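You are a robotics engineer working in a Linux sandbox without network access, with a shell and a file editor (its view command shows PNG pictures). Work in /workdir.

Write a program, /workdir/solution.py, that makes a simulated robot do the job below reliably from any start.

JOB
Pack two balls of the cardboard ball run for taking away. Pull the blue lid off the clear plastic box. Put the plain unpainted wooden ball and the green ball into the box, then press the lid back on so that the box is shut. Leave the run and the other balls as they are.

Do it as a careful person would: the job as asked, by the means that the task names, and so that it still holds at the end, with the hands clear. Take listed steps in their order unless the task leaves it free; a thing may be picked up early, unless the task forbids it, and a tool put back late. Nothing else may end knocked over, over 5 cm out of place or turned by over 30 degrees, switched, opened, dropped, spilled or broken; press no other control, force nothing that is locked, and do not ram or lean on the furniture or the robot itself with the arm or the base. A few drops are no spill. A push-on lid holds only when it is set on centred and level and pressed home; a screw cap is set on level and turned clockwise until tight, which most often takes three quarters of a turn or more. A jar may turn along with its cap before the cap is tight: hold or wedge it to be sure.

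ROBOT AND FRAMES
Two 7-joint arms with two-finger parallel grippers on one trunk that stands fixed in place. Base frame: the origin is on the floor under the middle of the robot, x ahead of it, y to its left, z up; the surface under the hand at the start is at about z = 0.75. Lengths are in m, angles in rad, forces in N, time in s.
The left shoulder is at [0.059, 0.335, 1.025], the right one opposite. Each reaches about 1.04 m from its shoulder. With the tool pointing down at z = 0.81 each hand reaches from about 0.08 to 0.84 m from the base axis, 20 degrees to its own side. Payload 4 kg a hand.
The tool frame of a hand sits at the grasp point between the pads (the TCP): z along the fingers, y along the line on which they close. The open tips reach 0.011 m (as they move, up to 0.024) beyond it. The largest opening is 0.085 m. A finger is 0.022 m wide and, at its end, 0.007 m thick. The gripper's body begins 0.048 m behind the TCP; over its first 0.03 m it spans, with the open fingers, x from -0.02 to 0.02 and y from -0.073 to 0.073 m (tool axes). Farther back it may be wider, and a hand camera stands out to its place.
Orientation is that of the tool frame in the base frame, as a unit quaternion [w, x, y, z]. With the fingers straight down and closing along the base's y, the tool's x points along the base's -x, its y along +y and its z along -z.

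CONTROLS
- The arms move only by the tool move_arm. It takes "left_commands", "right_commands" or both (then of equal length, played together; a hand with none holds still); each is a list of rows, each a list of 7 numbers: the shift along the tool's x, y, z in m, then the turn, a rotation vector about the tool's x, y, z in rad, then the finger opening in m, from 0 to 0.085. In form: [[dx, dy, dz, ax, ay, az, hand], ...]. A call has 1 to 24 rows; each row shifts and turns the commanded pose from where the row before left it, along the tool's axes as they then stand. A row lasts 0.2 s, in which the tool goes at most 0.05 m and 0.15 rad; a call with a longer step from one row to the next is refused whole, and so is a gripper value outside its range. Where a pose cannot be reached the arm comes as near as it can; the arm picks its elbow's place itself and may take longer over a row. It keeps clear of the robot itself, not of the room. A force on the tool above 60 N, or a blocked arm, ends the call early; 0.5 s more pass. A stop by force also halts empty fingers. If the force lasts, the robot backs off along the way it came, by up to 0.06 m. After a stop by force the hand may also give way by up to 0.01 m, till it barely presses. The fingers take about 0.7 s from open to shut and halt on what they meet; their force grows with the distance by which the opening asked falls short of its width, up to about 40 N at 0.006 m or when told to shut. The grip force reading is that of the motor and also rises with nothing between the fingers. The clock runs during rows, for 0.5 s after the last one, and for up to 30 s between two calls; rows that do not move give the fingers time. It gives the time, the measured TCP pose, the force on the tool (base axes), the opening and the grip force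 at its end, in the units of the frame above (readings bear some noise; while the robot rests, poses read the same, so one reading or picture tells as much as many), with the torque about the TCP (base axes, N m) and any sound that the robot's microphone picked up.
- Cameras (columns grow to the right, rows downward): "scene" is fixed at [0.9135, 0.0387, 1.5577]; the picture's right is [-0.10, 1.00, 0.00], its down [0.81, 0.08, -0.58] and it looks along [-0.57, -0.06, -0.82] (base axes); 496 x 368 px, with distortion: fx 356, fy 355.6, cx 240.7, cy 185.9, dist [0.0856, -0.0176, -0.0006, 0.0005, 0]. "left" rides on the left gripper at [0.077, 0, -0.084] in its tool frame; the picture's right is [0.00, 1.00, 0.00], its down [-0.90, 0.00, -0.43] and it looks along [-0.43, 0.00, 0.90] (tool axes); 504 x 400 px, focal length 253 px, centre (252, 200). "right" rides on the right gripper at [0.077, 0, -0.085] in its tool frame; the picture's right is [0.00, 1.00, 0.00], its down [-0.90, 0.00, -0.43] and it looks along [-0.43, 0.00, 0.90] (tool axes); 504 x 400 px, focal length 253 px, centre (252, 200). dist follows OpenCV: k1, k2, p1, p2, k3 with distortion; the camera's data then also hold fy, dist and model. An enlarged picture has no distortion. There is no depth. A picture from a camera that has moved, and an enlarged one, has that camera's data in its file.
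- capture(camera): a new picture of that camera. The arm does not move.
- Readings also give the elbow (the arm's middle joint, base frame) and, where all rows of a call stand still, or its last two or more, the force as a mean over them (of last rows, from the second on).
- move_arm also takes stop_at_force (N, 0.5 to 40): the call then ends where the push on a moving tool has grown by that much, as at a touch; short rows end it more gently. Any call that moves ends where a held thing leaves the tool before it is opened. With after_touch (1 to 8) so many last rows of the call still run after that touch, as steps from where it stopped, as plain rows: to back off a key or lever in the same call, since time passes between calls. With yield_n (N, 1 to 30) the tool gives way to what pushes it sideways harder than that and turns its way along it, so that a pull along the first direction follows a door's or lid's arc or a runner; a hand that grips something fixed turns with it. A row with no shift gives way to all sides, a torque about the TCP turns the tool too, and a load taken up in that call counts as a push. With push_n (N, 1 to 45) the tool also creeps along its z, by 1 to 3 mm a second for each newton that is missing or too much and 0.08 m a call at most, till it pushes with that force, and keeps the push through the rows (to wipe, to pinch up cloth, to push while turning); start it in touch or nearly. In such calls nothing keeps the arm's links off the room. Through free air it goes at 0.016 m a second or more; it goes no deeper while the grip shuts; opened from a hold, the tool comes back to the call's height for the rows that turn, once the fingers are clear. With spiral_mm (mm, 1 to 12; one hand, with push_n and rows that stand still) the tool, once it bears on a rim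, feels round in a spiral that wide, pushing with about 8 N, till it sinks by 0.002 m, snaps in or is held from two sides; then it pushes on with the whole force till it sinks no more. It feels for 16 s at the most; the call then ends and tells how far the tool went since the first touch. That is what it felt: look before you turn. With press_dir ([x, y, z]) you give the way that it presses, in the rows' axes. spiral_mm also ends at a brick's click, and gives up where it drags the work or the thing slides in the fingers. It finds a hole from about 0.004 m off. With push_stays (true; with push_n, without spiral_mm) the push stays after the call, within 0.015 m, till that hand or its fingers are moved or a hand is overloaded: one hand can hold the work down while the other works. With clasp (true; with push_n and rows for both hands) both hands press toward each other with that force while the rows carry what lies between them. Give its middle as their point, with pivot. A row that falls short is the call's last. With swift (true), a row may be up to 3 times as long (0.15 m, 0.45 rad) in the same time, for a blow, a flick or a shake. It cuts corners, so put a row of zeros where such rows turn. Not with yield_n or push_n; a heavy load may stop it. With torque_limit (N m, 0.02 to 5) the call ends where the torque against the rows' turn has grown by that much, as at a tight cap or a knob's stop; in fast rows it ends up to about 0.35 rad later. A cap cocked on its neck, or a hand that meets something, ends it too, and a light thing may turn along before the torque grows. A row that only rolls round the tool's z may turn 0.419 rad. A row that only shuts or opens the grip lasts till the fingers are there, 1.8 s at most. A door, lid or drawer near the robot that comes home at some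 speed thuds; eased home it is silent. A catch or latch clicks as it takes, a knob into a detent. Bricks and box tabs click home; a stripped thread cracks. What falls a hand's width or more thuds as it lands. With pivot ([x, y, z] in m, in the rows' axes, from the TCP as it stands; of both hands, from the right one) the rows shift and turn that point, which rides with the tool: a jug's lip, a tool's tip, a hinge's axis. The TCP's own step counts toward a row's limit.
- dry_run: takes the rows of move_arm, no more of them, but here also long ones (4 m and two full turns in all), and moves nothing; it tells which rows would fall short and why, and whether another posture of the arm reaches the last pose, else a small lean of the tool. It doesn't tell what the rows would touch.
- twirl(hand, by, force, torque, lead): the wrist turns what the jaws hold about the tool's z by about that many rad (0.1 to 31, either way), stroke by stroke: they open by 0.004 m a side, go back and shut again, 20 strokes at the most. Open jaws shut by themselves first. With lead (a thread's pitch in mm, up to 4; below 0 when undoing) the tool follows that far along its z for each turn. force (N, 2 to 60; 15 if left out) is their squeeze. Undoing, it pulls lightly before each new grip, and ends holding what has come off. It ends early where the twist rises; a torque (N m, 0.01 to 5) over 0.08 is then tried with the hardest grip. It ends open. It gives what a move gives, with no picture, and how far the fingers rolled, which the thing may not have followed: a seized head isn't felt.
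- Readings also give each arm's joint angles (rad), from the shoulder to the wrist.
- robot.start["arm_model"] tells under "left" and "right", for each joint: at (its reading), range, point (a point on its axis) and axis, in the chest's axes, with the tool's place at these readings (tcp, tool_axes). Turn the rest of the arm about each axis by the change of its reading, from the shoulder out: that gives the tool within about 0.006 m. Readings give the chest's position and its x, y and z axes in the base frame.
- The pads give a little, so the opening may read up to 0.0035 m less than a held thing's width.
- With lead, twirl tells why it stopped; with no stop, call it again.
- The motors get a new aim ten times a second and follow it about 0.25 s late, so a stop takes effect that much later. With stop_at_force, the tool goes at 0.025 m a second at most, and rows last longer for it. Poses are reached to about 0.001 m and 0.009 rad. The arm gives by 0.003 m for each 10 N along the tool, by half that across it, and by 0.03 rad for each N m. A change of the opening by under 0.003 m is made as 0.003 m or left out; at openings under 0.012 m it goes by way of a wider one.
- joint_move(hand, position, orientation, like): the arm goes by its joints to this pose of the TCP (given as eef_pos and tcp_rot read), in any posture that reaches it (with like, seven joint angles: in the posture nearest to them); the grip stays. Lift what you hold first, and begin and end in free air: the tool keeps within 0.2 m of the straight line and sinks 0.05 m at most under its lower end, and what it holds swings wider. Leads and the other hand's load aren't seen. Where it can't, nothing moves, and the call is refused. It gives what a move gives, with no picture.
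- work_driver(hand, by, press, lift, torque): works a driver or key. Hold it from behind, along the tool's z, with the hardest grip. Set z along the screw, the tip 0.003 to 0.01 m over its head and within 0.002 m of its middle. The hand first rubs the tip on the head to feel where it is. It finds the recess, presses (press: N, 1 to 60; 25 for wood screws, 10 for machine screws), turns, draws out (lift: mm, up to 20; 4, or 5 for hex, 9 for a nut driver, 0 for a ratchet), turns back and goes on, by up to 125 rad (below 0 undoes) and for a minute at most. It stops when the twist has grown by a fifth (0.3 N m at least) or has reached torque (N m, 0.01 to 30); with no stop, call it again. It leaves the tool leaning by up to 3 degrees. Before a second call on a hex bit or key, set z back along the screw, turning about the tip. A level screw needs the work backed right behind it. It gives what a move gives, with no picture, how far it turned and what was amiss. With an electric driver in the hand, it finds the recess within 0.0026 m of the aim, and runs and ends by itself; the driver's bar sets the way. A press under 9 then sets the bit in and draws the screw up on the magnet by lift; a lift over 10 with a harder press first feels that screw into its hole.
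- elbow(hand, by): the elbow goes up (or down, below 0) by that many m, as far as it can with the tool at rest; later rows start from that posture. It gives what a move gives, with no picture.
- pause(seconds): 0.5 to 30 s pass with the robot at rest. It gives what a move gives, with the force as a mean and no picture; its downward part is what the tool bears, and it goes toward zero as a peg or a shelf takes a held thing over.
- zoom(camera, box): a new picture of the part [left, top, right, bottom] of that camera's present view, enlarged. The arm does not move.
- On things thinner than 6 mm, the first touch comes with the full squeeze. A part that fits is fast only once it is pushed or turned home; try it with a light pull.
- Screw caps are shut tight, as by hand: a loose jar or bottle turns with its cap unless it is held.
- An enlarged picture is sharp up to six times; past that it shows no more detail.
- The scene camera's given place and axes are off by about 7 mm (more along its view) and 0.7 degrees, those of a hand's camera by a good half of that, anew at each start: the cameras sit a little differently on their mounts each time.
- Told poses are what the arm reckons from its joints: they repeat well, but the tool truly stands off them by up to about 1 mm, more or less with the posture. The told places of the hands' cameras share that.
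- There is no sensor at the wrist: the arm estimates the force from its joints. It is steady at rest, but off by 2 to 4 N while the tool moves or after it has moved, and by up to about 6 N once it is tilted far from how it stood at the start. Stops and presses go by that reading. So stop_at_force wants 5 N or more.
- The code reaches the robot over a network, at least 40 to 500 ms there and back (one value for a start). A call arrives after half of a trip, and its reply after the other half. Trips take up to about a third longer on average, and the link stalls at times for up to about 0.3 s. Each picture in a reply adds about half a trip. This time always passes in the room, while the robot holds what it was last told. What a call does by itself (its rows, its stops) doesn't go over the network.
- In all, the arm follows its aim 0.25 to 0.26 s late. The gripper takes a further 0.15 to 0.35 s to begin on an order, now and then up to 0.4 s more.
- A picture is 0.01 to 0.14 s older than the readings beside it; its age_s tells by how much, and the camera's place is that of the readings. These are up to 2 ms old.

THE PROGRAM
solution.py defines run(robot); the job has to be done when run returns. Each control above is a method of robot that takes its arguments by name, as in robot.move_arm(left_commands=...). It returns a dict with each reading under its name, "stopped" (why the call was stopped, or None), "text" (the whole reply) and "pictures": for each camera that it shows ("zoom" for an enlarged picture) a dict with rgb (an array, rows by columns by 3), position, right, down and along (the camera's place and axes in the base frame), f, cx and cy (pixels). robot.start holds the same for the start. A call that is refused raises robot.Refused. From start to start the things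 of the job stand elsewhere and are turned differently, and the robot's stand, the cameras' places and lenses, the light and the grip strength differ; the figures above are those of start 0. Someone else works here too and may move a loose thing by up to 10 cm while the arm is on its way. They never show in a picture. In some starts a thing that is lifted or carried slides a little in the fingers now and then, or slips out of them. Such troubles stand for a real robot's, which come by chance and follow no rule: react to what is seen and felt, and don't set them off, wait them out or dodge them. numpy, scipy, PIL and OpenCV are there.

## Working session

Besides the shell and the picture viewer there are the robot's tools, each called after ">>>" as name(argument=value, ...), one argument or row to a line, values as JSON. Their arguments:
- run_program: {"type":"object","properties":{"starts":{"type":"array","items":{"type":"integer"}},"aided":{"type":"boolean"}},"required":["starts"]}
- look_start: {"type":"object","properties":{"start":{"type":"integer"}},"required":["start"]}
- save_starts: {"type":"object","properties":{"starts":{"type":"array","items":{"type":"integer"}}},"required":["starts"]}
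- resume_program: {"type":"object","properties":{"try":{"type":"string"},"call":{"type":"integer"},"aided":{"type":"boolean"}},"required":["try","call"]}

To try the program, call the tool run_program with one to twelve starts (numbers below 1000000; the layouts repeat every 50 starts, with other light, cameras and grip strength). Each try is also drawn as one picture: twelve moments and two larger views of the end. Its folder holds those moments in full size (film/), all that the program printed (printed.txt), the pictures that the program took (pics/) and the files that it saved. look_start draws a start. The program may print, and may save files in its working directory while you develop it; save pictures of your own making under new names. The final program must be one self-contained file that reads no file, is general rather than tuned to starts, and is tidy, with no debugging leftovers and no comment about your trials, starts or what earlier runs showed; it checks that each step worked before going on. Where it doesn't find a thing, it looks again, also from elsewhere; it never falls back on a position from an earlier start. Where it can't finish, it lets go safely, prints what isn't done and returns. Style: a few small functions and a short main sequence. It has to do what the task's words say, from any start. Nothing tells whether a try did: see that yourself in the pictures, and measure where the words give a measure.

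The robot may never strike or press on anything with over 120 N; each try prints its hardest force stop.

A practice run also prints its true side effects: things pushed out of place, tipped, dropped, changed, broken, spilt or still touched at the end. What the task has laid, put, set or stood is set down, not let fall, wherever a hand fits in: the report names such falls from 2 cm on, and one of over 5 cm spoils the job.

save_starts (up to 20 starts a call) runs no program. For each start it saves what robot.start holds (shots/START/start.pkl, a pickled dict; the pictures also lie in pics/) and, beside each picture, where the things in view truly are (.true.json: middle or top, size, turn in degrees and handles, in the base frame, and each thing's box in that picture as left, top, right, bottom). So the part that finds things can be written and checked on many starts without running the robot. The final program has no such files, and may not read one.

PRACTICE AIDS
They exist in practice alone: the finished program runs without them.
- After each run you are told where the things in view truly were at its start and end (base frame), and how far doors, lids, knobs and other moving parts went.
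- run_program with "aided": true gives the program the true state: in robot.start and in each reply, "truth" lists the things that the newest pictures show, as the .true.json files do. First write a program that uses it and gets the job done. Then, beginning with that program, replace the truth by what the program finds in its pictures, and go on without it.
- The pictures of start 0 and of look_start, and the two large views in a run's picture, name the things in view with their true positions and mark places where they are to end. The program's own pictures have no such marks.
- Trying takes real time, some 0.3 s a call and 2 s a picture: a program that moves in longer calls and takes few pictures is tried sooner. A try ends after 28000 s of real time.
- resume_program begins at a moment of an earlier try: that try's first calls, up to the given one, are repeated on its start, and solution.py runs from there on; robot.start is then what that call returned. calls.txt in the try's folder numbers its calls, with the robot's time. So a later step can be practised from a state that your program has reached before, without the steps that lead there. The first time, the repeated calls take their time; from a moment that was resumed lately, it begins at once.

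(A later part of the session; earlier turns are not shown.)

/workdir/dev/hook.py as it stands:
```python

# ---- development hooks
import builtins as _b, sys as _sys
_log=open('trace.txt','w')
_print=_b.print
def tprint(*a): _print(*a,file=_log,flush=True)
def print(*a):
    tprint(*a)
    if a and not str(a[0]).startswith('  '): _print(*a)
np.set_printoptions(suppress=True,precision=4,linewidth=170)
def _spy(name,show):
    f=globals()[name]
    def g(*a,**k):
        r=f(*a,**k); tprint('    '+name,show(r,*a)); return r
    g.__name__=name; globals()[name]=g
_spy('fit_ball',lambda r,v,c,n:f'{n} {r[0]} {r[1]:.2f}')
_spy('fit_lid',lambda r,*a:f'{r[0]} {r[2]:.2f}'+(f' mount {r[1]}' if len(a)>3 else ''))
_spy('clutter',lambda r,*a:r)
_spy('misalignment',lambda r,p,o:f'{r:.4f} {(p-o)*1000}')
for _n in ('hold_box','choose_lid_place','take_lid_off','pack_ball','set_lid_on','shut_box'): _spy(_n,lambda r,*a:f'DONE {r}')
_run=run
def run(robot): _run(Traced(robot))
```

```bash
cd /workdir; ls; ls parts dev runs | head -120; wc -l parts/*; cat parts/a_head.py parts/b_lid.py
```

```text
__pycache__
dev
parts
pics
runs
shots
solution.py
start0
view
dev:
build.sh
col.py
data.py
e1.py
e10.py
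e11.py
e12.py
e13.py
e2.py
e3.py
e4.py
e5.py
e6.py
e7.py
e8.py
e9.py
hook.py
lib.py
mont.py
npz.py
shape.py
short.sh
sum.py
t20.py
tb.py
tc.py
tl.py
tools_summ.py
top.py
trace.py
tt.py
tv.py
tz.py
tzz.py
vis.py

parts:
a_head.py
b_lid.py
c_ball.py
d_hand.py
e_find.py
f_job.py

runs:
003_start0
004_start0
005_start0
006_start0
007_start0
008_start0
009_start0
010_start0
011_start1
012_start21
013_start21
014_start13
014_start14
014_start2
014_start23
014_start5
014_start8
015_start8
016_start2
017_start13
017_start2
017_start8
018_start8
019_start8
020_start8
021_start11
021_start13
021_start14
021_start17
021_start2
022_start13
023_start0
023_start1
023_start3
023_start4
023_start5
023_start6
024_start1
025_start1
026_start10
026_start12
026_start15
026_start16
026_start18
026_start19
026_start7
026_start9
027_start15
027_start20
027_start21
027_start7
028_start0
028_start15
028_start18
028_start20
  139 parts/a_head.py
  102 parts/b_lid.py
   79 parts/c_ball.py
  118 parts/d_hand.py
   67 parts/e_find.py
  237 parts/f_job.py
  742 total
"""Pack the wooden and the green ball into the clear box and shut it.

The right hand holds the box by one end. The left hand pinches the lid's rim,
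pulls it off, lays it aside, puts the balls in, and presses the lid back on.
"""
from contextlib import suppress
from dataclasses import dataclass

import cv2
import numpy as np
from scipy.ndimage import gaussian_filter1d, map_coordinates
from scipy.optimize import least_squares
from scipy.spatial.transform import Rotation

# Sizes of the things, in m. A lid pose is [x, y, z of the rim's top, roll, pitch, yaw].
TABLE = 0.75
BALL = 0.0095
LID_HALF = np.array([0.0848, 0.0489])
LID_CORNER, LID_HEIGHT, LID_BEVEL = 0.0295, 0.0167, 0.004
RIM_WIDTH, RIM_HEIGHT = 0.012, 0.004
SHUT_TOP = TABLE + 0.0677
LID_TRAVEL = 0.0012  # from resting on the box to snapped home
LYING_TOP = TABLE + 0.0265  # on the table the lid stands on its two end flaps
BOX_WIDTH, BOX_FLOOR = 0.0775, TABLE + 0.0035

TIP = 0.024  # how far the nearly shut fingertips reach beyond the TCP
WIDE, NARROW = 0.085, 0.028
CLEAR, HIGH = TABLE + 0.15, TABLE + 0.26  # heights of the TCP for travelling and for searching
LEFT_SHOULDER = np.array([0.059, 0.335, 1.025])
WRIST_REACH, HAND_LENGTH = 0.705, 0.31
HOME = {"left": np.array([0.43, 0.25, 1.1]), "right": np.array([0.43, -0.22, 1.1])}
EASY_POSTURE = [-0.2, 0.35, -0.8, 1.4, 0.25, 1.5, 2.5]  # leaves the wrist room for the turns of this job
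UP = np.array([0.0, 0.0, 1.0])
TRIES = 8


class Trouble(Exception):
    """A step could not be done."""


# ---------------------------------------------------------------- geometry

def wrap(angle, period=2 * np.pi):
    return (angle + period / 2) % period - period / 2


def pointing_down(camera_side):
    """Tool axes with the fingers down and the camera toward that bearing."""
    c, s = np.cos(camera_side), np.sin(camera_side)
    return np.array([[c, s, 0], [s, -c, 0], [0, 0, -1]])


def bearing(vector):
    return np.arctan2(vector[1], vector[0])


def reaching(position, camera_side):
    """Left tool axes at that position: fingers down, leaning outward only as far as reach demands."""
    across = np.cross(position - LEFT_SHOULDER, UP)
    for lean in np.radians(np.arange(0, 45)):
        turn = Rotation.from_rotvec(lean * across / np.linalg.norm(across)).as_matrix()
        if np.linalg.norm(position + HAND_LENGTH * turn[:, 2] - LEFT_SHOULDER) < WRIST_REACH:
            break
    return turn @ pointing_down(camera_side)


def lid_axes(pose):
    return Rotation.from_euler("xyz", pose[3:]).as_matrix()


def on_lid(pose, points):
    """Base coordinates of points given along, across and above the lid."""
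    return np.asarray(points, float) @ lid_axes(pose).T + pose[:3]


def shifted(pose, along=0.0, across=0.0, up=0.0):
    return np.r_[on_lid(pose, [along, across, up]), pose[3:]]


def beside(pose, points):
    """How far points lie outside the lid's footprint; below 0 within it."""
    local = (np.asarray(points) - pose[:3]) @ lid_axes(pose)
    return np.max(np.abs(local[..., :2]) - LID_HALF, axis=-1)


def misalignment(pose, other):
    """Roughly how far a lid's ends are from lying plumb above the other lid's."""
    return max(np.abs(pose - other)[:2].max(), LID_HALF[0] * np.abs(pose - other)[3:].max())


def at_height(point, z):
    return np.array([point[0], point[1], z])


@dataclass
class View:
    """A picture with its pinhole camera."""
    rgb: np.ndarray
    position: np.ndarray
    axes: np.ndarray
    f: float
    centre: np.ndarray

    @classmethod
    def of(cls, picture):
        rgb, f = np.ascontiguousarray(picture["rgb"]), float(picture["f"])
        cx, cy = picture["cx"], picture["cy"]
        if picture.get("dist") is not None:
            lens = np.array([[f, 0, cx], [0, picture.get("fy", f), cy], [0, 0, 1]])
            ideal = np.array([[f, 0, cx], [0, f, cy], [0, 0, 1]])
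            rgb = cv2.undistort(rgb, lens, np.array(picture["dist"], float), None, ideal)
        axes = np.column_stack([picture[k] for k in ("right", "down", "along")])
        return cls(rgb.astype(np.float32), np.array(picture["position"], float), axes, f,
                   np.array([cx, cy]) - 0.5)

    def remounted(self, error):
        """The view with its camera shifted and turned by six numbers in its own axes."""
        return View(self.rgb, self.position + self.axes @ error[:3],
                    self.axes @ Rotation.from_rotvec(error[3:]).as_matrix(), self.f, self.centre)

    def project(self, points):
        local = (np.asarray(points) - self.position) @ self.axes
        return local[..., :2] / np.maximum(local[..., 2:], 1e-3) * self.f + self.centre

    def rays(self, pixels):
        flat = (np.asarray(pixels, float) - self.centre) / self.f
        rays = np.concatenate([flat, np.ones_like(flat[..., :1])], -1) @ self.axes.T
        return rays / np.linalg.norm(rays, axis=-1, keepdims=True)

    def on_plane(self, pixels, z):
        rays = self.rays(pixels)
        return self.position + rays * (z - self.position[2]) / np.minimum(rays[..., 2:], -1e-3)


def sample(image, pixels):
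    """Values of a one-channel image at fractional pixels; NaN outside it."""
    return map_coordinates(image, [pixels[..., 1], pixels[..., 0]], order=1, cval=np.nan)


# ---------------------------------------------------------------- seeing the lid

def lid_shape():
    """Points on the lid's skirt and bevel, whose hull is its outline from any side."""
    levels = [(0.0, -LID_HEIGHT)] + [(LID_BEVEL * (1 - np.cos(a)), LID_BEVEL * (np.sin(a) - 1))
                                     for a in np.linspace(0, np.pi / 2, 4)]
    points = []
    for inset, z in levels:
        for k, signs in enumerate([(1, 1), (-1, 1), (-1, -1), (1, -1)]):
            for a in np.linspace(k, k + 1, 7) * np.pi / 2:
                arc = (LID_CORNER - inset) * np.array([np.cos(a), np.sin(a)])
                points.append([*((LID_HALF - LID_CORNER) * signs + arc), z])
    return np.array(points)


LID_SHAPE = lid_shape()
OUTLINE_SAMPLES = 160


def lid_edges(view, pose, reach):
    """Points of the lid's outline, the blue edge found within reach (px) of each, and its normal."""
    pixels = view.project(on_lid(pose, LID_SHAPE))
    hull = cv2.convexHull(pixels.astype(np.float32), returnPoints=False)[:, 0]
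    sides = pixels[np.roll(hull, -1)] - pixels[hull]
    lengths = np.linalg.norm(sides, axis=1) + 1e-9
    ends = np.cumsum(lengths)
    along = np.linspace(0, ends[-1], OUTLINE_SAMPLES, endpoint=False)
    k = np.searchsorted(ends, along, side="right")
    share = (1 - (ends[k] - along) / lengths[k])[:, None]
    points = LID_SHAPE[hull[k]] * (1 - share) + LID_SHAPE[np.roll(hull, -1)[k]] * share
    normals = sides[k][:, ::-1] * [1, -1] / lengths[k][:, None]
    guess = view.project(on_lid(pose, points))

    steps = np.arange(-reach - 4, reach + 4.1, 0.5)
    blue = sample(view.rgb[..., 2] - view.rgb[..., 0], guess[:, None] + normals[:, None] * steps[:, None])
    slope = -gaussian_filter1d(np.nan_to_num(blue), 2, axis=1, order=1)
    i, j = np.arange(len(guess)), np.argmax(slope[:, 8:-8], axis=1) + 8
    before, peak, after = slope[i, j - 1], slope[i, j], slope[i, j + 1]
    offset = steps[j] + 0.25 * np.clip((after - before) / (2 * peak - before - after + 1e-9), -2, 2)
    flap = (np.abs(points[:, 1]) < 0.033) & (np.abs(points[:, 0]) > 0.08) & (points[:, 2] < -0.008)
    inside, outside = blue[i, j - 8], blue[i, j + 8]
    good = (inside > 5) & (outside < np.minimum(5, inside - 20)) & (peak > 3) & ~flap
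    return points[good], (guess + normals * offset[:, None])[good], normals[good]


def fit_lid(views, pose, freedom, mount_freedom=1e-7):
    """Fit the lid's outline to the views, with a shared camera mount error if that is left free.

    The freedoms are the expected sizes of the corrections. Gives the pose, the mount
    error and the share of the outline that the worst view bears out.
    """
    spread = np.r_[freedom, np.broadcast_to(mount_freedom, 6)]
    start, x = np.r_[pose, np.zeros(6)], np.zeros(12)

    def misses(x, edges):
        state = start + x * spread
        return [((view.remounted(state[6:]).project(on_lid(state[:6], points)) - found) * normals).sum(1)
                for view, (points, found, normals) in zip(views, edges)]

    for reach in (24, 12, 6, 3):
        state = start + x * spread
        edges = [lid_edges(view.remounted(state[6:]), state[:6], reach) for view in views]
        x = least_squares(lambda x: np.concatenate(misses(x, edges) + [x]), x,
                          loss="soft_l1", f_scale=0.7, max_nfev=20).x
    state = start + x * spread
    support = min(np.sum(np.abs(miss) < 1.5) for miss in misses(x, edges)) / OUTLINE_SAMPLES
    return state[:6], state[6:], support


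LYING = np.array([0.02, 0.02, 1e-7, 1e-7, 1e-7, 0.2])
LEVEL = np.array([0.01, 0.01, 0.01, 1e-7, 1e-7, 0.1])
LOOSE = np.array([0.01, 0.01, 0.01, 0.1, 0.1, 0.1])
MOUNT = np.array([0.003, 0.003, 0.006, 0.002, 0.002, 0.001])


def spot_lid(view, top, heading):
    """Rough pose of a level lid with its top at that height and its yaw nearest the heading, or None."""
    red, green, blue = np.moveaxis(view.rgb, -1, 0)
    mask = ((blue > 1.25 * red + 8) & (blue > green + 8)).astype(np.uint8)
    mask = cv2.morphologyEx(mask, cv2.MORPH_CLOSE, np.ones((5, 5), np.uint8))
    contours, _ = cv2.findContours(mask, cv2.RETR_EXTERNAL, cv2.CHAIN_APPROX_SIMPLE)
    for contour in sorted(contours, key=cv2.contourArea, reverse=True)[:4]:
        outline = view.on_plane(contour[:, 0], top - 0.006)[:, :2]
        centre, size, angle = cv2.minAreaRect(outline.astype(np.float32))
        if 0.13 < max(size) < 0.22 and 0.07 < min(size) < 0.135:
            yaw = np.radians(angle) + (np.pi / 2 if size[1] > size[0] else 0)
            return np.array([*centre, top, 0, 0, heading + wrap(yaw - heading, np.pi)])
    return None


def see_lid(view, heading):
    """The lid's pose, whether it lies on the box or on the table, or None."""
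    guesses = (spot_lid(view, top, heading) for top in (SHUT_TOP, LYING_TOP))
    fits = [fit_lid([view], guess, LOOSE) for guess in guesses if guess is not None]
    pose, _, support = max(fits, key=lambda fit: fit[2], default=(None, None, 0))
    if support < 0.4:
        return None
    if np.abs(pose[3:5]).max() < 0.06:
        pose = fit_lid([view], pose * [1, 1, 1, 0, 0, 1], LEVEL)[0]
    return pose
```

```bash
cd /workdir; cat parts/c_ball.py parts/d_hand.py parts/e_find.py
```

```text
# ---------------------------------------------------------------- seeing the balls and the bare table

def is_wooden(red, green, blue):
    return (green > 0.68 * red) & (green < 1.02 * red) & (blue > 0.5 * green) & (blue < 0.9 * green) & (red > 45)


def is_green(red, green, blue):
    return (green > 1.15 * red + 3) & (green > 1.15 * blue + 3)


def is_table(red, green, blue):
    return (red > 1.6 * blue + 5) & (red > green) | (green > 215) & (red > blue + 10)


BALL_COLOURS = {"wooden ball": is_wooden, "green ball": is_green}


def pick(image, pixels):
    """Values of a three-channel image at rows of fractional pixels, channel first."""
    parts = np.array_split(pixels.astype(np.float32), len(pixels) // 30000 + 1)
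    return np.moveaxis(np.concatenate([cv2.remap(image, part, None, cv2.INTER_LINEAR) for part in parts]), -1, 0)


def clutter(views, points):
    """Share of a grid of points on the table that none of the views shows bare."""
    return np.mean(~np.any([is_table(*pick(view.rgb, view.project(points))) for view in views], axis=0))


def circles(view, centres, scale, count):
    """Pixels round each ball's middle, at that share of its outline's radius."""
    rays = centres - view.position
    first = np.cross(view.axes[:, 1], rays)
    second = np.cross(rays, first)
    first, second = (v[:, None] / np.linalg.norm(v, axis=1)[:, None, None] for v in (first, second))
    angles = np.linspace(0, 2 * np.pi, count, endpoint=False)[:, None]
    return view.project(centres[:, None] + scale * BALL * (np.cos(angles) * first + np.sin(angles) * second))


def ball_scores(view, centres, name, blur, count):
    """From 0 to 1 for each centre: is there a ball's outline round it, filled with that ball's colour?"""
    red, green, blue = np.moveaxis(cv2.GaussianBlur(np.log(view.rgb + 15), (0, 0), blur), -1, 0)
    tints = np.float32(blur) * np.dstack([green, 3 * (green - red), 1.5 * (blue - green)])
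    outline = circles(view, centres, 1.0, count)
    down, right = (pick(slope, outline) for slope in np.gradient(tints, axis=(0, 1)))
    tangent = np.moveaxis(np.roll(outline, 1, axis=1) - np.roll(outline, -1, axis=1), -1, 0)
    u, v = tangent / np.linalg.norm(tangent, axis=0)
    across, along = np.linalg.norm(right * v - down * u, axis=0), np.linalg.norm(right * u + down * v, axis=0)
    edges = np.maximum(across - 1.5 * along, 0)
    inside = np.concatenate([circles(view, centres, scale, 8) for scale in (0.35, 0.7)], axis=1)
    filled = BALL_COLOURS[name](*pick(view.rgb, inside)).mean(axis=1)
    return (edges / (edges + 0.02)).mean(axis=1) * np.minimum(filled / 0.7, 1)


def spot_balls(view, name):
    """Rough places, best first, of round things of that ball's size and colour."""
    rows, columns = np.nonzero(BALL_COLOURS[name](*cv2.split(cv2.blur(view.rgb, (5, 5)))))
    centres = view.on_plane(np.column_stack([columns, rows]), TABLE + 2 * BALL)
    centres = centres[np.linalg.norm(centres - view.position, axis=1) < view.f * BALL / 4]
    if not len(centres):
        return []
    scores, found = ball_scores(view, centres, name, 1.0, 20), []
    while len(found) < 3 and scores.max() > 0.55:
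        found.append(centres[scores.argmax()])
        scores[np.linalg.norm(centres - found[-1], axis=1) < 2 * BALL] = 0
    return found


def fit_ball(view, centre, name):
    """The ball's middle from its outline in an enlarged view, and how well it shows there."""
    for step, count in ((0.0005, 15), (0.00015, 5), (0.00005, 5)):
        grid = np.mgrid[-count:count + 1, -count:count + 1, -5:6].reshape(3, -1).T
        ray = centre - view.position
        farther = 1 + grid[:, 2:] * step / BALL / 2
        centres = view.position + (ray + step * grid[:, :2] @ view.axes.T[:2]) * farther
        scores = ball_scores(view, centres, name, max(1.5, 0.7 * step * view.f / np.linalg.norm(ray)), 48)
        centre = centres[scores.argmax()]
    return centre, scores.max()


# ---------------------------------------------------------------- the hands

class Hand:
    """One arm with its gripper and camera."""

    def __init__(self, robot, side):
        self.robot, self.side = robot, side
        self.opening, self.load = WIDE, 0.0
        self.mount = np.zeros(6)
        self.sounds = ""
        self.take(robot.start)

    def take(self, reply):
        """Note a reply's readings and sounds; tell whether the call was stopped."""
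        self.position = np.array(reply[self.side + "_eef_pos"], float)
        self.axes = Rotation.from_quat(np.roll(reply[self.side + "_tcp_rot"], -1)).as_matrix()
        self.width = reply[self.side + "_grip_width"]
        self.sounds += " ".join(line for line in reply["text"].splitlines() if line.startswith("heard"))
        if self.width < self.load - 0.006:
            self.load = 0.0
            raise Trouble(f"the {self.side} hand lost what it held")
        return bool(reply["stopped"])

    def play(self, rows, **options):
        for first in range(0, len(rows), 24):
            commands = [[*map(float, row), float(self.opening)] for row in rows[first:first + 24]]
            if self.take(self.robot.move_arm(**{self.side + "_commands": commands}, **options)):
                return True
        return False

    def rows_to(self, position, axes, step):
        """Equal rows along the straight line from the present pose."""
        shift = (position - self.position) @ self.axes
        turn = Rotation.from_matrix(self.axes.T @ axes).as_rotvec()
        count = int(max(np.linalg.norm(shift) / step, np.linalg.norm(turn) / 0.12)) + 1
        return [np.r_[shift @ Rotation.from_rotvec(turn * k / count).as_matrix(), turn] / count
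                for k in range(count)]

    def move(self, position, axes, step=0.03, within=0.003):
        """Go to a pose through free air, correcting until it is reached."""
        for _ in range(4):
            stopped = self.play(self.rows_to(position, axes, step))
            miss = np.linalg.norm(position - self.position)
            turn = Rotation.from_matrix(self.axes.T @ axes).magnitude()
            if miss < within and turn < 8 * within or stopped and miss > 0.01:
                break
        if miss > 0.01 or turn > 0.08:
            raise Trouble(f"the {self.side} hand did not get to {np.round(position, 3)}")

    def feel(self, position, axes, force=6, step=0.003):
        """Go slowly to a pose; tell whether the hand touched something on the way."""
        return self.play(self.rows_to(position, axes, step), stop_at_force=force)

    def ease(self, position, axes, within=0.003):
        """Go to a pose close to things, giving up where a touch is felt twice."""
        if all(self.feel(position, axes, force=10, step=0.005) for _ in range(2)):
            raise Trouble(f"something is in the {self.side} hand's way")
        if np.linalg.norm(position - self.position) > within:
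            self.move(position, axes, within=within)

    def go_home(self):
        """Go high above the table, into the easy posture where the joints find a way there."""
        try:
            self.take(self.robot.joint_move(hand=self.side, position=HOME[self.side].tolist(),
                                            orientation=[0, 0, 1, 0], like=EASY_POSTURE))
        except self.robot.Refused:
            self.travel(HOME[self.side], pointing_down(np.pi))

    def rise(self, z):
        if self.position[2] < z - 0.005:
            self.move(at_height(self.position, z), self.axes, step=0.02, within=0.006)

    def travel(self, position, axes, within=0.003):
        """Go to a pose by way of the height that clears the things on the table."""
        self.rise(CLEAR)
        self.move(at_height(position, max(position[2], CLEAR)), axes)
        if position[2] < CLEAR:
            self.ease(position, axes, within)

    def jaws(self, opening):
        self.opening, self.load = opening, 0.0
        self.play([np.zeros(6)])

    def grip(self, width, what):
        """Shut on a thing of known width and keep watch on it from then on."""
        self.jaws(max(width - 0.02, 0))
        if abs(self.width - width) > 0.004:
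            raise Trouble(f"the {self.side} hand did not get hold of {what}")
        self.load = self.width

    def let_go(self):
        """Set down what is held, open and draw back."""
        if self.load:
            with suppress(Trouble):
                self.feel(at_height(self.position, TABLE + TIP - 0.003), self.axes)
        self.release()

    def release(self):
        if self.opening < self.width - 0.003:
            self.jaws(np.clip(self.width + 0.012, NARROW, WIDE))
        if self.position[2] < CLEAR - 0.01:
            self.move(self.position - 0.07 * self.axes[:, 2], self.axes, step=0.015, within=0.02)
        self.rise(CLEAR)

    def look(self):
        self.take(self.robot.pause(seconds=0.5))
        reply = self.robot.capture(camera=self.side)
        return View.of(reply["pictures"][self.side]).remounted(self.mount)

    def look_closer(self, view, point):
        """An enlarged view of the part of the present view around a point."""
        size = np.array(view.rgb.shape[1::-1])
        half = np.round(size / 10)
        corner = np.clip(np.round(view.project(point)) - half, 0, size - 2 * half)
        reply = self.robot.zoom(camera=self.side, box=[int(v) for v in (*corner, *(corner + 2 * half))])
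        return View.of(reply["pictures"]["zoom"]).remounted(self.mount)


# ---------------------------------------------------------------- finding things

SEARCH_PLACES = [(0.18, 0.1), (0.03, 0.15), (-0.1, 0.1), (-0.08, 0.35), (0.18, 0.33), (0.24, 0.05), (0.1, -0.1)]


def search(hand, centre, see, what):
    """Look from where the hand is, then from above places round the centre, till `see` finds the thing."""
    outward = 1 if hand.side == "left" else -1
    for place in [None] + SEARCH_PLACES:
        if place:
            hand.opening = WIDE
            position = at_height(centre[:2] + np.multiply(place, [1, outward]), HIGH)
            hand.travel(position, reaching(position, np.pi) if outward > 0 else pointing_down(np.pi))
        found = see(hand.look())
        if found is not None:
            return found
    raise Trouble(f"{what} is nowhere to be seen")


def over_lid(lid):
    """The pose from which a hand's camera has the whole lid in view."""
    return at_height(on_lid(lid, [0.02, -0.025, 0]), lid[2] + 0.13), pointing_down(lid[5] + np.pi / 2)


def find_lid(left, box, lid):
    """Measure the lid from right above it, beginning where it was last known."""
    for _ in range(4):
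        left.travel(*over_lid(lid))
        lid = search(left, box, lambda view: see_lid(view, box[5]), "the lid")
        if np.linalg.norm(over_lid(lid)[0] - left.position) < 0.025:
            return lid
    raise Trouble("the lid does not keep its place")


def watch_lid(right, expected):
    """The lid's pose on or over the box as the holding hand sees it, or None if it is not about there."""
    pose, _, support = fit_lid([right.look()], expected, LOOSE)
    return pose if support > 0.25 else None


def find_ball(left, box, name):
    def see(view):
        for rough in spot_balls(view, name):
            ball, score = fit_ball(left.look_closer(view, rough), rough, name)
            if score > 0.72 and abs(ball[2] - rough[2]) < 0.035:
                return view.on_plane(view.project(ball), max(ball[2], TABLE + BALL))
        return None

    return search(left, box, see, "the " + name)


def calibrate(hand, poses, heading):
    """Correct the hand camera's mount from views of the shut lid; give the lid's pose and the views."""
    hand.mount, views = np.zeros(6), []
    for pose in poses:
        hand.travel(*pose)
        views.append(hand.look())
    rough = spot_lid(views[0], SHUT_TOP, heading)
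    if rough is None:
        raise Trouble("the lid is out of sight")
    lid, mount, support = fit_lid(views, rough, LYING, MOUNT)
    if support < 0.5 or np.abs(mount[:2]).max() > 0.015:
        raise Trouble("the views of the lid disagree")
    hand.mount = mount
    return lid, [view.remounted(mount) for view in views]
```

```bash
cd /workdir; cat parts/f_job.py; cat dev/build.sh; cat dev/sum.py; ls dev
```

```text
# ---------------------------------------------------------------- opening the box

def holding_pose(lid, back=0.0, up=0.0):
    """The right hand round the box's end, below the lid, its camera looking along the lid."""
    axes = pointing_down(lid[5]) @ Rotation.from_rotvec([0, np.radians(70), 0]).as_matrix()
    return at_height(on_lid(lid, [-0.052 - back, 0, 0]), TABLE + 0.022 + up), axes


def hold_box(right):
    """Take the box by one end; give the shut lid's pose, which stands for the box from then on."""
    lid = search(right, HOME["right"] * [1, 0, 1], lambda view: see_lid(view, np.pi / 3), "the box")
    lid[2:5] = SHUT_TOP, 0, 0
    lid, _ = calibrate(right, [over_lid(lid), holding_pose(lid, 0.09, 0.07)], lid[5])
    right.ease(*holding_pose(lid, 0.065, 0.005))
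    now, _, support = fit_lid([right.look()], lid, LYING)
    if support < 0.4 or misalignment(now, lid) > 0.01:
        raise Trouble("the box has moved")
    right.move(*holding_pose(now, 0.055), within=0.001)
    right.ease(*holding_pose(now))
    right.grip(BOX_WIDTH, "the box")
    box = watch_lid(right, now)
    if box is None or misalignment(box, now) > 0.01:
        raise Trouble("the box sits badly in the hand")
    return box


def choose_lid_place(left, box):
    """Look at the box from two sides and pick a bare patch of table next to it."""
    second = on_lid(box, [0.03, 0.043, 0.13]), pointing_down(box[5] + np.pi)
    _, views = calibrate(left, [over_lid(box), second], box[5])
    places = [np.r_[at_height(on_lid(box, [along, across, 0]), LYING_TOP), 0, 0, box[5]]
              for along, across in ((0.18, 0.11), (0.19, 0), (0.04, 0.125), (0.08, -0.125))]
    grid = np.stack(np.meshgrid(*[np.linspace(-h, h, 40) for h in LID_HALF + 0.01], TABLE - LYING_TOP), -1)
    return min(places, key=lambda place: max(clutter(views, on_lid(place, grid[:, :, 0])), 0.005))


def pinch_lid(left, lid, at_end):
    """Pinch the raised rim: at the far end, over the flap that carries a lying lid, or at a long side."""
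    spot = [LID_HALF[0] - RIM_WIDTH / 2, 0] if at_end else [0.003, LID_HALF[1] - RIM_WIDTH / 2]
    axes = lid_axes(lid) @ pointing_down(np.pi / 2 if at_end else np.pi)
    position = on_lid(lid, [*spot, TIP - RIM_HEIGHT])
    left.opening = NARROW
    left.travel(position - 0.012 * axes[:, 2], axes, within=0.001)
    left.feel(position + 0.003 * axes[:, 2], axes)
    left.grip(RIM_WIDTH, "the lid's rim")


def carrying(left, lid):
    """For the lid as it is held now: a function from a pose of the lid to that of the tool."""
    arm, axes = (left.position - lid[:3]) @ lid_axes(lid), lid_axes(lid).T @ left.axes
    return lambda goal: (on_lid(goal, arm), lid_axes(goal) @ axes)


def raised(lid):
    """The lid moved straight up until its flaps clear the box."""
    return np.r_[at_height(lid, max(SHUT_TOP + 0.038, lid[2] + 0.02)), lid[3:]]


def past_end(box):
    """The lid leaves and meets the box lengthwise, because over a long side it would turn over if it fell."""
    return raised(shifted(box, along=0.19))


def take_lid_off(left, box, place):
    """Pull the lid straight up and lay it on the table."""
    lid = find_lid(left, box, box)
    pinch_lid(left, lid, at_end=misalignment(lid, box) > 0.005)
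    carry = carrying(left, lid)
    left.move(*carry(raised(lid)), step=0.005, within=0.005)
    left.move(*carry(past_end(box)), step=0.025, within=0.006)
    left.move(*carry(raised(place)), step=0.025, within=0.006)
    left.ease(*carry(shifted(place, up=0.012)))
    left.feel(*carry(shifted(place, up=-0.006)))
    left.release()
    lid = find_lid(left, box, place)
    if lid[2] > LYING_TOP + 0.008 or beside(box, lid[:3]) < 0.03:
        raise Trouble("the lid does not lie on the table")
    return lid


# ---------------------------------------------------------------- packing the balls

def in_box(ball, box):
    return beside(box, ball) < -BALL and ball[2] < BOX_FLOOR + 3 * BALL


def camera_side(ball, box):
    """The hand's turn for a ball: an easy one for the wrist that keeps the fingers off the box."""
    def crowding(side):
        fingers = ball + np.outer([-0.055, 0.055], pointing_down(side)[:, 1])
        return max(0.01 - beside(box, fingers).min(), 0)

    return min(bearing(LEFT_SHOULDER - ball) % (2 * np.pi) + np.radians(np.arange(10, 190, 15)), key=crowding)


def take_ball(left, box, name, ball):
    """Measure the ball from close by, take it and lift it."""
    left.opening = 0.034
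    for _ in range(4):
        side = camera_side(ball, box)
        axes = reaching(ball + 0.03 * UP, side)
        hover = ball - 0.095 * axes[:, 2]
        left.travel(hover, reaching(hover, side))
        expected, ball = ball, find_ball(left, box, name)
        if np.linalg.norm(ball - expected) < 0.02 and np.linalg.norm(hover - left.position) < 0.02:
            break
    else:
        raise Trouble(f"the {name} does not keep its place")
    left.ease(ball - 0.04 * axes[:, 2], axes, within=0.001)
    if left.feel(ball - 0.011 * axes[:, 2], axes):
        if (ball - left.position) @ axes[:, 2] > TIP:
            raise Trouble(f"the fingers do not get round the {name}")
        left.move(left.position + 0.0015 * UP, axes)
    left.grip(2 * BALL, "the " + name)
    left.move(hover, reaching(hover, side), step=0.015)


def pack_ball(left, box, name, packed):
    """Set the ball down in the box, clear of those packed before; give its place there."""
    ball = find_ball(left, box, name)
    if in_box(ball, box):
        return ball
    take_ball(left, box, name, ball)
    spot = max(on_lid(box, [[0.028, 0, 0], [-0.012, 0, 0]]),
               key=lambda spot: sum(np.linalg.norm((spot - other)[:2]) for other in packed))
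    axes = pointing_down(box[5] + np.pi / 2)
    left.move(at_height(spot, SHUT_TOP + 0.055), axes, step=0.025)
    left.ease(at_height(spot, BOX_FLOOR + TIP + 0.012), axes)
    left.feel(at_height(spot, BOX_FLOOR + TIP - 0.008), axes)
    left.jaws(NARROW)
    left.rise(CLEAR)
    ball = find_ball(left, box, name)
    if not in_box(ball, box):
        raise Trouble(f"the {name} is not in the box")
    return ball


# ---------------------------------------------------------------- shutting the box

def sits_on(lid, box):
    return lid is not None and misalignment(lid, box) < 0.002 and abs(lid[2] - box[2]) < 0.0025


def steer_lid(left, right, carry, goal, within):
    """Bring the held lid to a pose over the box, correcting by what the holding hand sees of it."""
    for _ in range(5):
        left.feel(*carry(goal), step=0.002)
        lid = watch_lid(right, goal)
        if lid is None:
            break
        carry = carrying(left, lid)
        if misalignment(lid, goal) < within:
            break
    return carry


def set_lid_on(left, right, box, lid):
    """Fetch the lid and lower it over the box's edge, centred and level."""
    lid = find_lid(left, box, lid)
    pinch_lid(left, lid, at_end=True)
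    carry = carrying(left, lid)
    left.ease(*carry(raised(lid)))
    if beside(box, lid[:3]) > 0:
        left.move(*carry(past_end(box)), step=0.025, within=0.006)
    left.move(*carry(raised(shifted(box, along=0.01))), step=0.025)
    carry = steer_lid(left, right, carry, shifted(box, along=0.01, up=0.026), within=0.003)
    left.ease(*carry(shifted(box, up=0.027)), within=0.001)
    carry = steer_lid(left, right, carry, shifted(box, up=0.014), within=0.0008)
    left.feel(*carry(shifted(box, up=0.003)), step=0.002)
    left.release()


def unlatch_lid(left, box):
    """Free a lid that has caught before it was home, and leave it resting on the box."""
    pinch_lid(left, box, at_end=False)
    seat, axes = left.position, left.axes
    left.move(seat + 0.01 * UP, axes, step=0.004)
    left.sounds = ""
    left.feel(seat + 0.003 * UP, axes, step=0.001)
    left.release()


def shut_box(left, right, box, lid):
    """Set the lid on unless it sits there, then press it home in its middle."""
    if "snap" in left.sounds:
        unlatch_lid(left, box)
    if not sits_on(watch_lid(right, box), box):
        set_lid_on(left, right, box, lid)
    before = watch_lid(right, box)
    if not sits_on(before, box):
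        raise Trouble("the lid does not sit level on the box")
    axes, panel = pointing_down(box[5] + np.pi / 2), on_lid(box, [0.003, 0, TIP - RIM_HEIGHT])
    left.opening = 0.0
    left.travel(panel + 0.006 * UP, axes)
    left.feel(panel - 0.005 * UP, axes, force=5, step=0.0005)
    left.play([np.zeros(6)] * 10, push_n=25)
    left.rise(CLEAR)
    after = watch_lid(right, box)
    home = max(box[2], before[2] - LID_TRAVEL if "snap" in left.sounds else 0)
    if not sits_on(after, box) or after[2] > home + LID_TRAVEL / 2:
        raise Trouble("the lid has not gone home")


# ---------------------------------------------------------------- the job

def persist(step, hand, *arguments):
    """Repeat a step until its own checks pass; each try begins with a fresh look."""
    for _ in range(TRIES):
        try:
            return step(hand, *arguments)
        except Trouble as trouble:
            print(f"{step.__name__}: {trouble}")
            hand.let_go()
    raise Trouble(f"{step.__name__} failed {TRIES} times")


def run(robot):
    left, right = Hand(robot, "left"), Hand(robot, "right")
    undone = ["pull the lid off", *(f"put the {name} in" for name in BALL_COLOURS), "press the lid on"]
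    try:
        left.go_home()
        right.go_home()
        box = persist(hold_box, right)
        place = persist(choose_lid_place, left, box)
        lid = persist(take_lid_off, left, box, place)
        undone.pop(0)
        packed = []
        for name in BALL_COLOURS:
            packed.append(persist(pack_ball, left, box, name, packed))
            undone.pop(0)
        persist(shut_box, left, right, box, lid)
        print("Both balls are in the box and it is shut.")
    except (Trouble, robot.Refused) as trouble:
        print(f"Stopped: {trouble}. Not done: {', '.join(undone)}.")
    for withdraw in (left.let_go, right.release, lambda: left.rise(HIGH)):
        with suppress(Trouble, robot.Refused):
            withdraw()
#!/bin/bash
cd /workdir
if [ "$1" = final ]; then cat parts/[a-f]_*.py > solution.py; else cat parts/[a-f]_*.py dev/trace.py dev/hook.py $2 > solution.py; fi
python3 -m py_compile solution.py && (python3 -m pyflakes solution.py 2>/dev/null; wc -l solution.py)
import sys,glob,re,json,numpy as np
for d in sys.argv[1:]:
    t=open(d+'/trace.txt').read().splitlines()
    sc={'w':[],'g':[]}
    for l in t:
        m=re.match(r'\s+fit_ball (\w).* ([\d.]+)$',l)
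        if m: sc[m[1]].append(m[2][1:])
    print(d,'W',*sc['w'],'G',*sc['g'])
    for l in t:
        if not l.startswith(' ') or ' J=' in l or 'fell short' in l or 'heard' in l: print('   ',re.sub(r"F=\[.*?\] |\{.*?\}",'',l.strip())[:150])
    mis=[l for l in t if 'misalignment' in l]
    if mis: print('   last',mis[-1].strip()[:100],'| n mis',len(mis))
build.sh
col.py
data.py
e1.py
e10.py
e11.py
e12.py
e13.py
e2.py
e3.py
e4.py
e5.py
e6.py
e7.py
e8.py
e9.py
hook.py
lib.py
mont.py
npz.py
shape.py
short.sh
sum.py
t20.py
tb.py
tc.py
tl.py
tools_summ.py
top.py
trace.py
tt.py
tv.py
tz.py
tzz.py
vis.py
```

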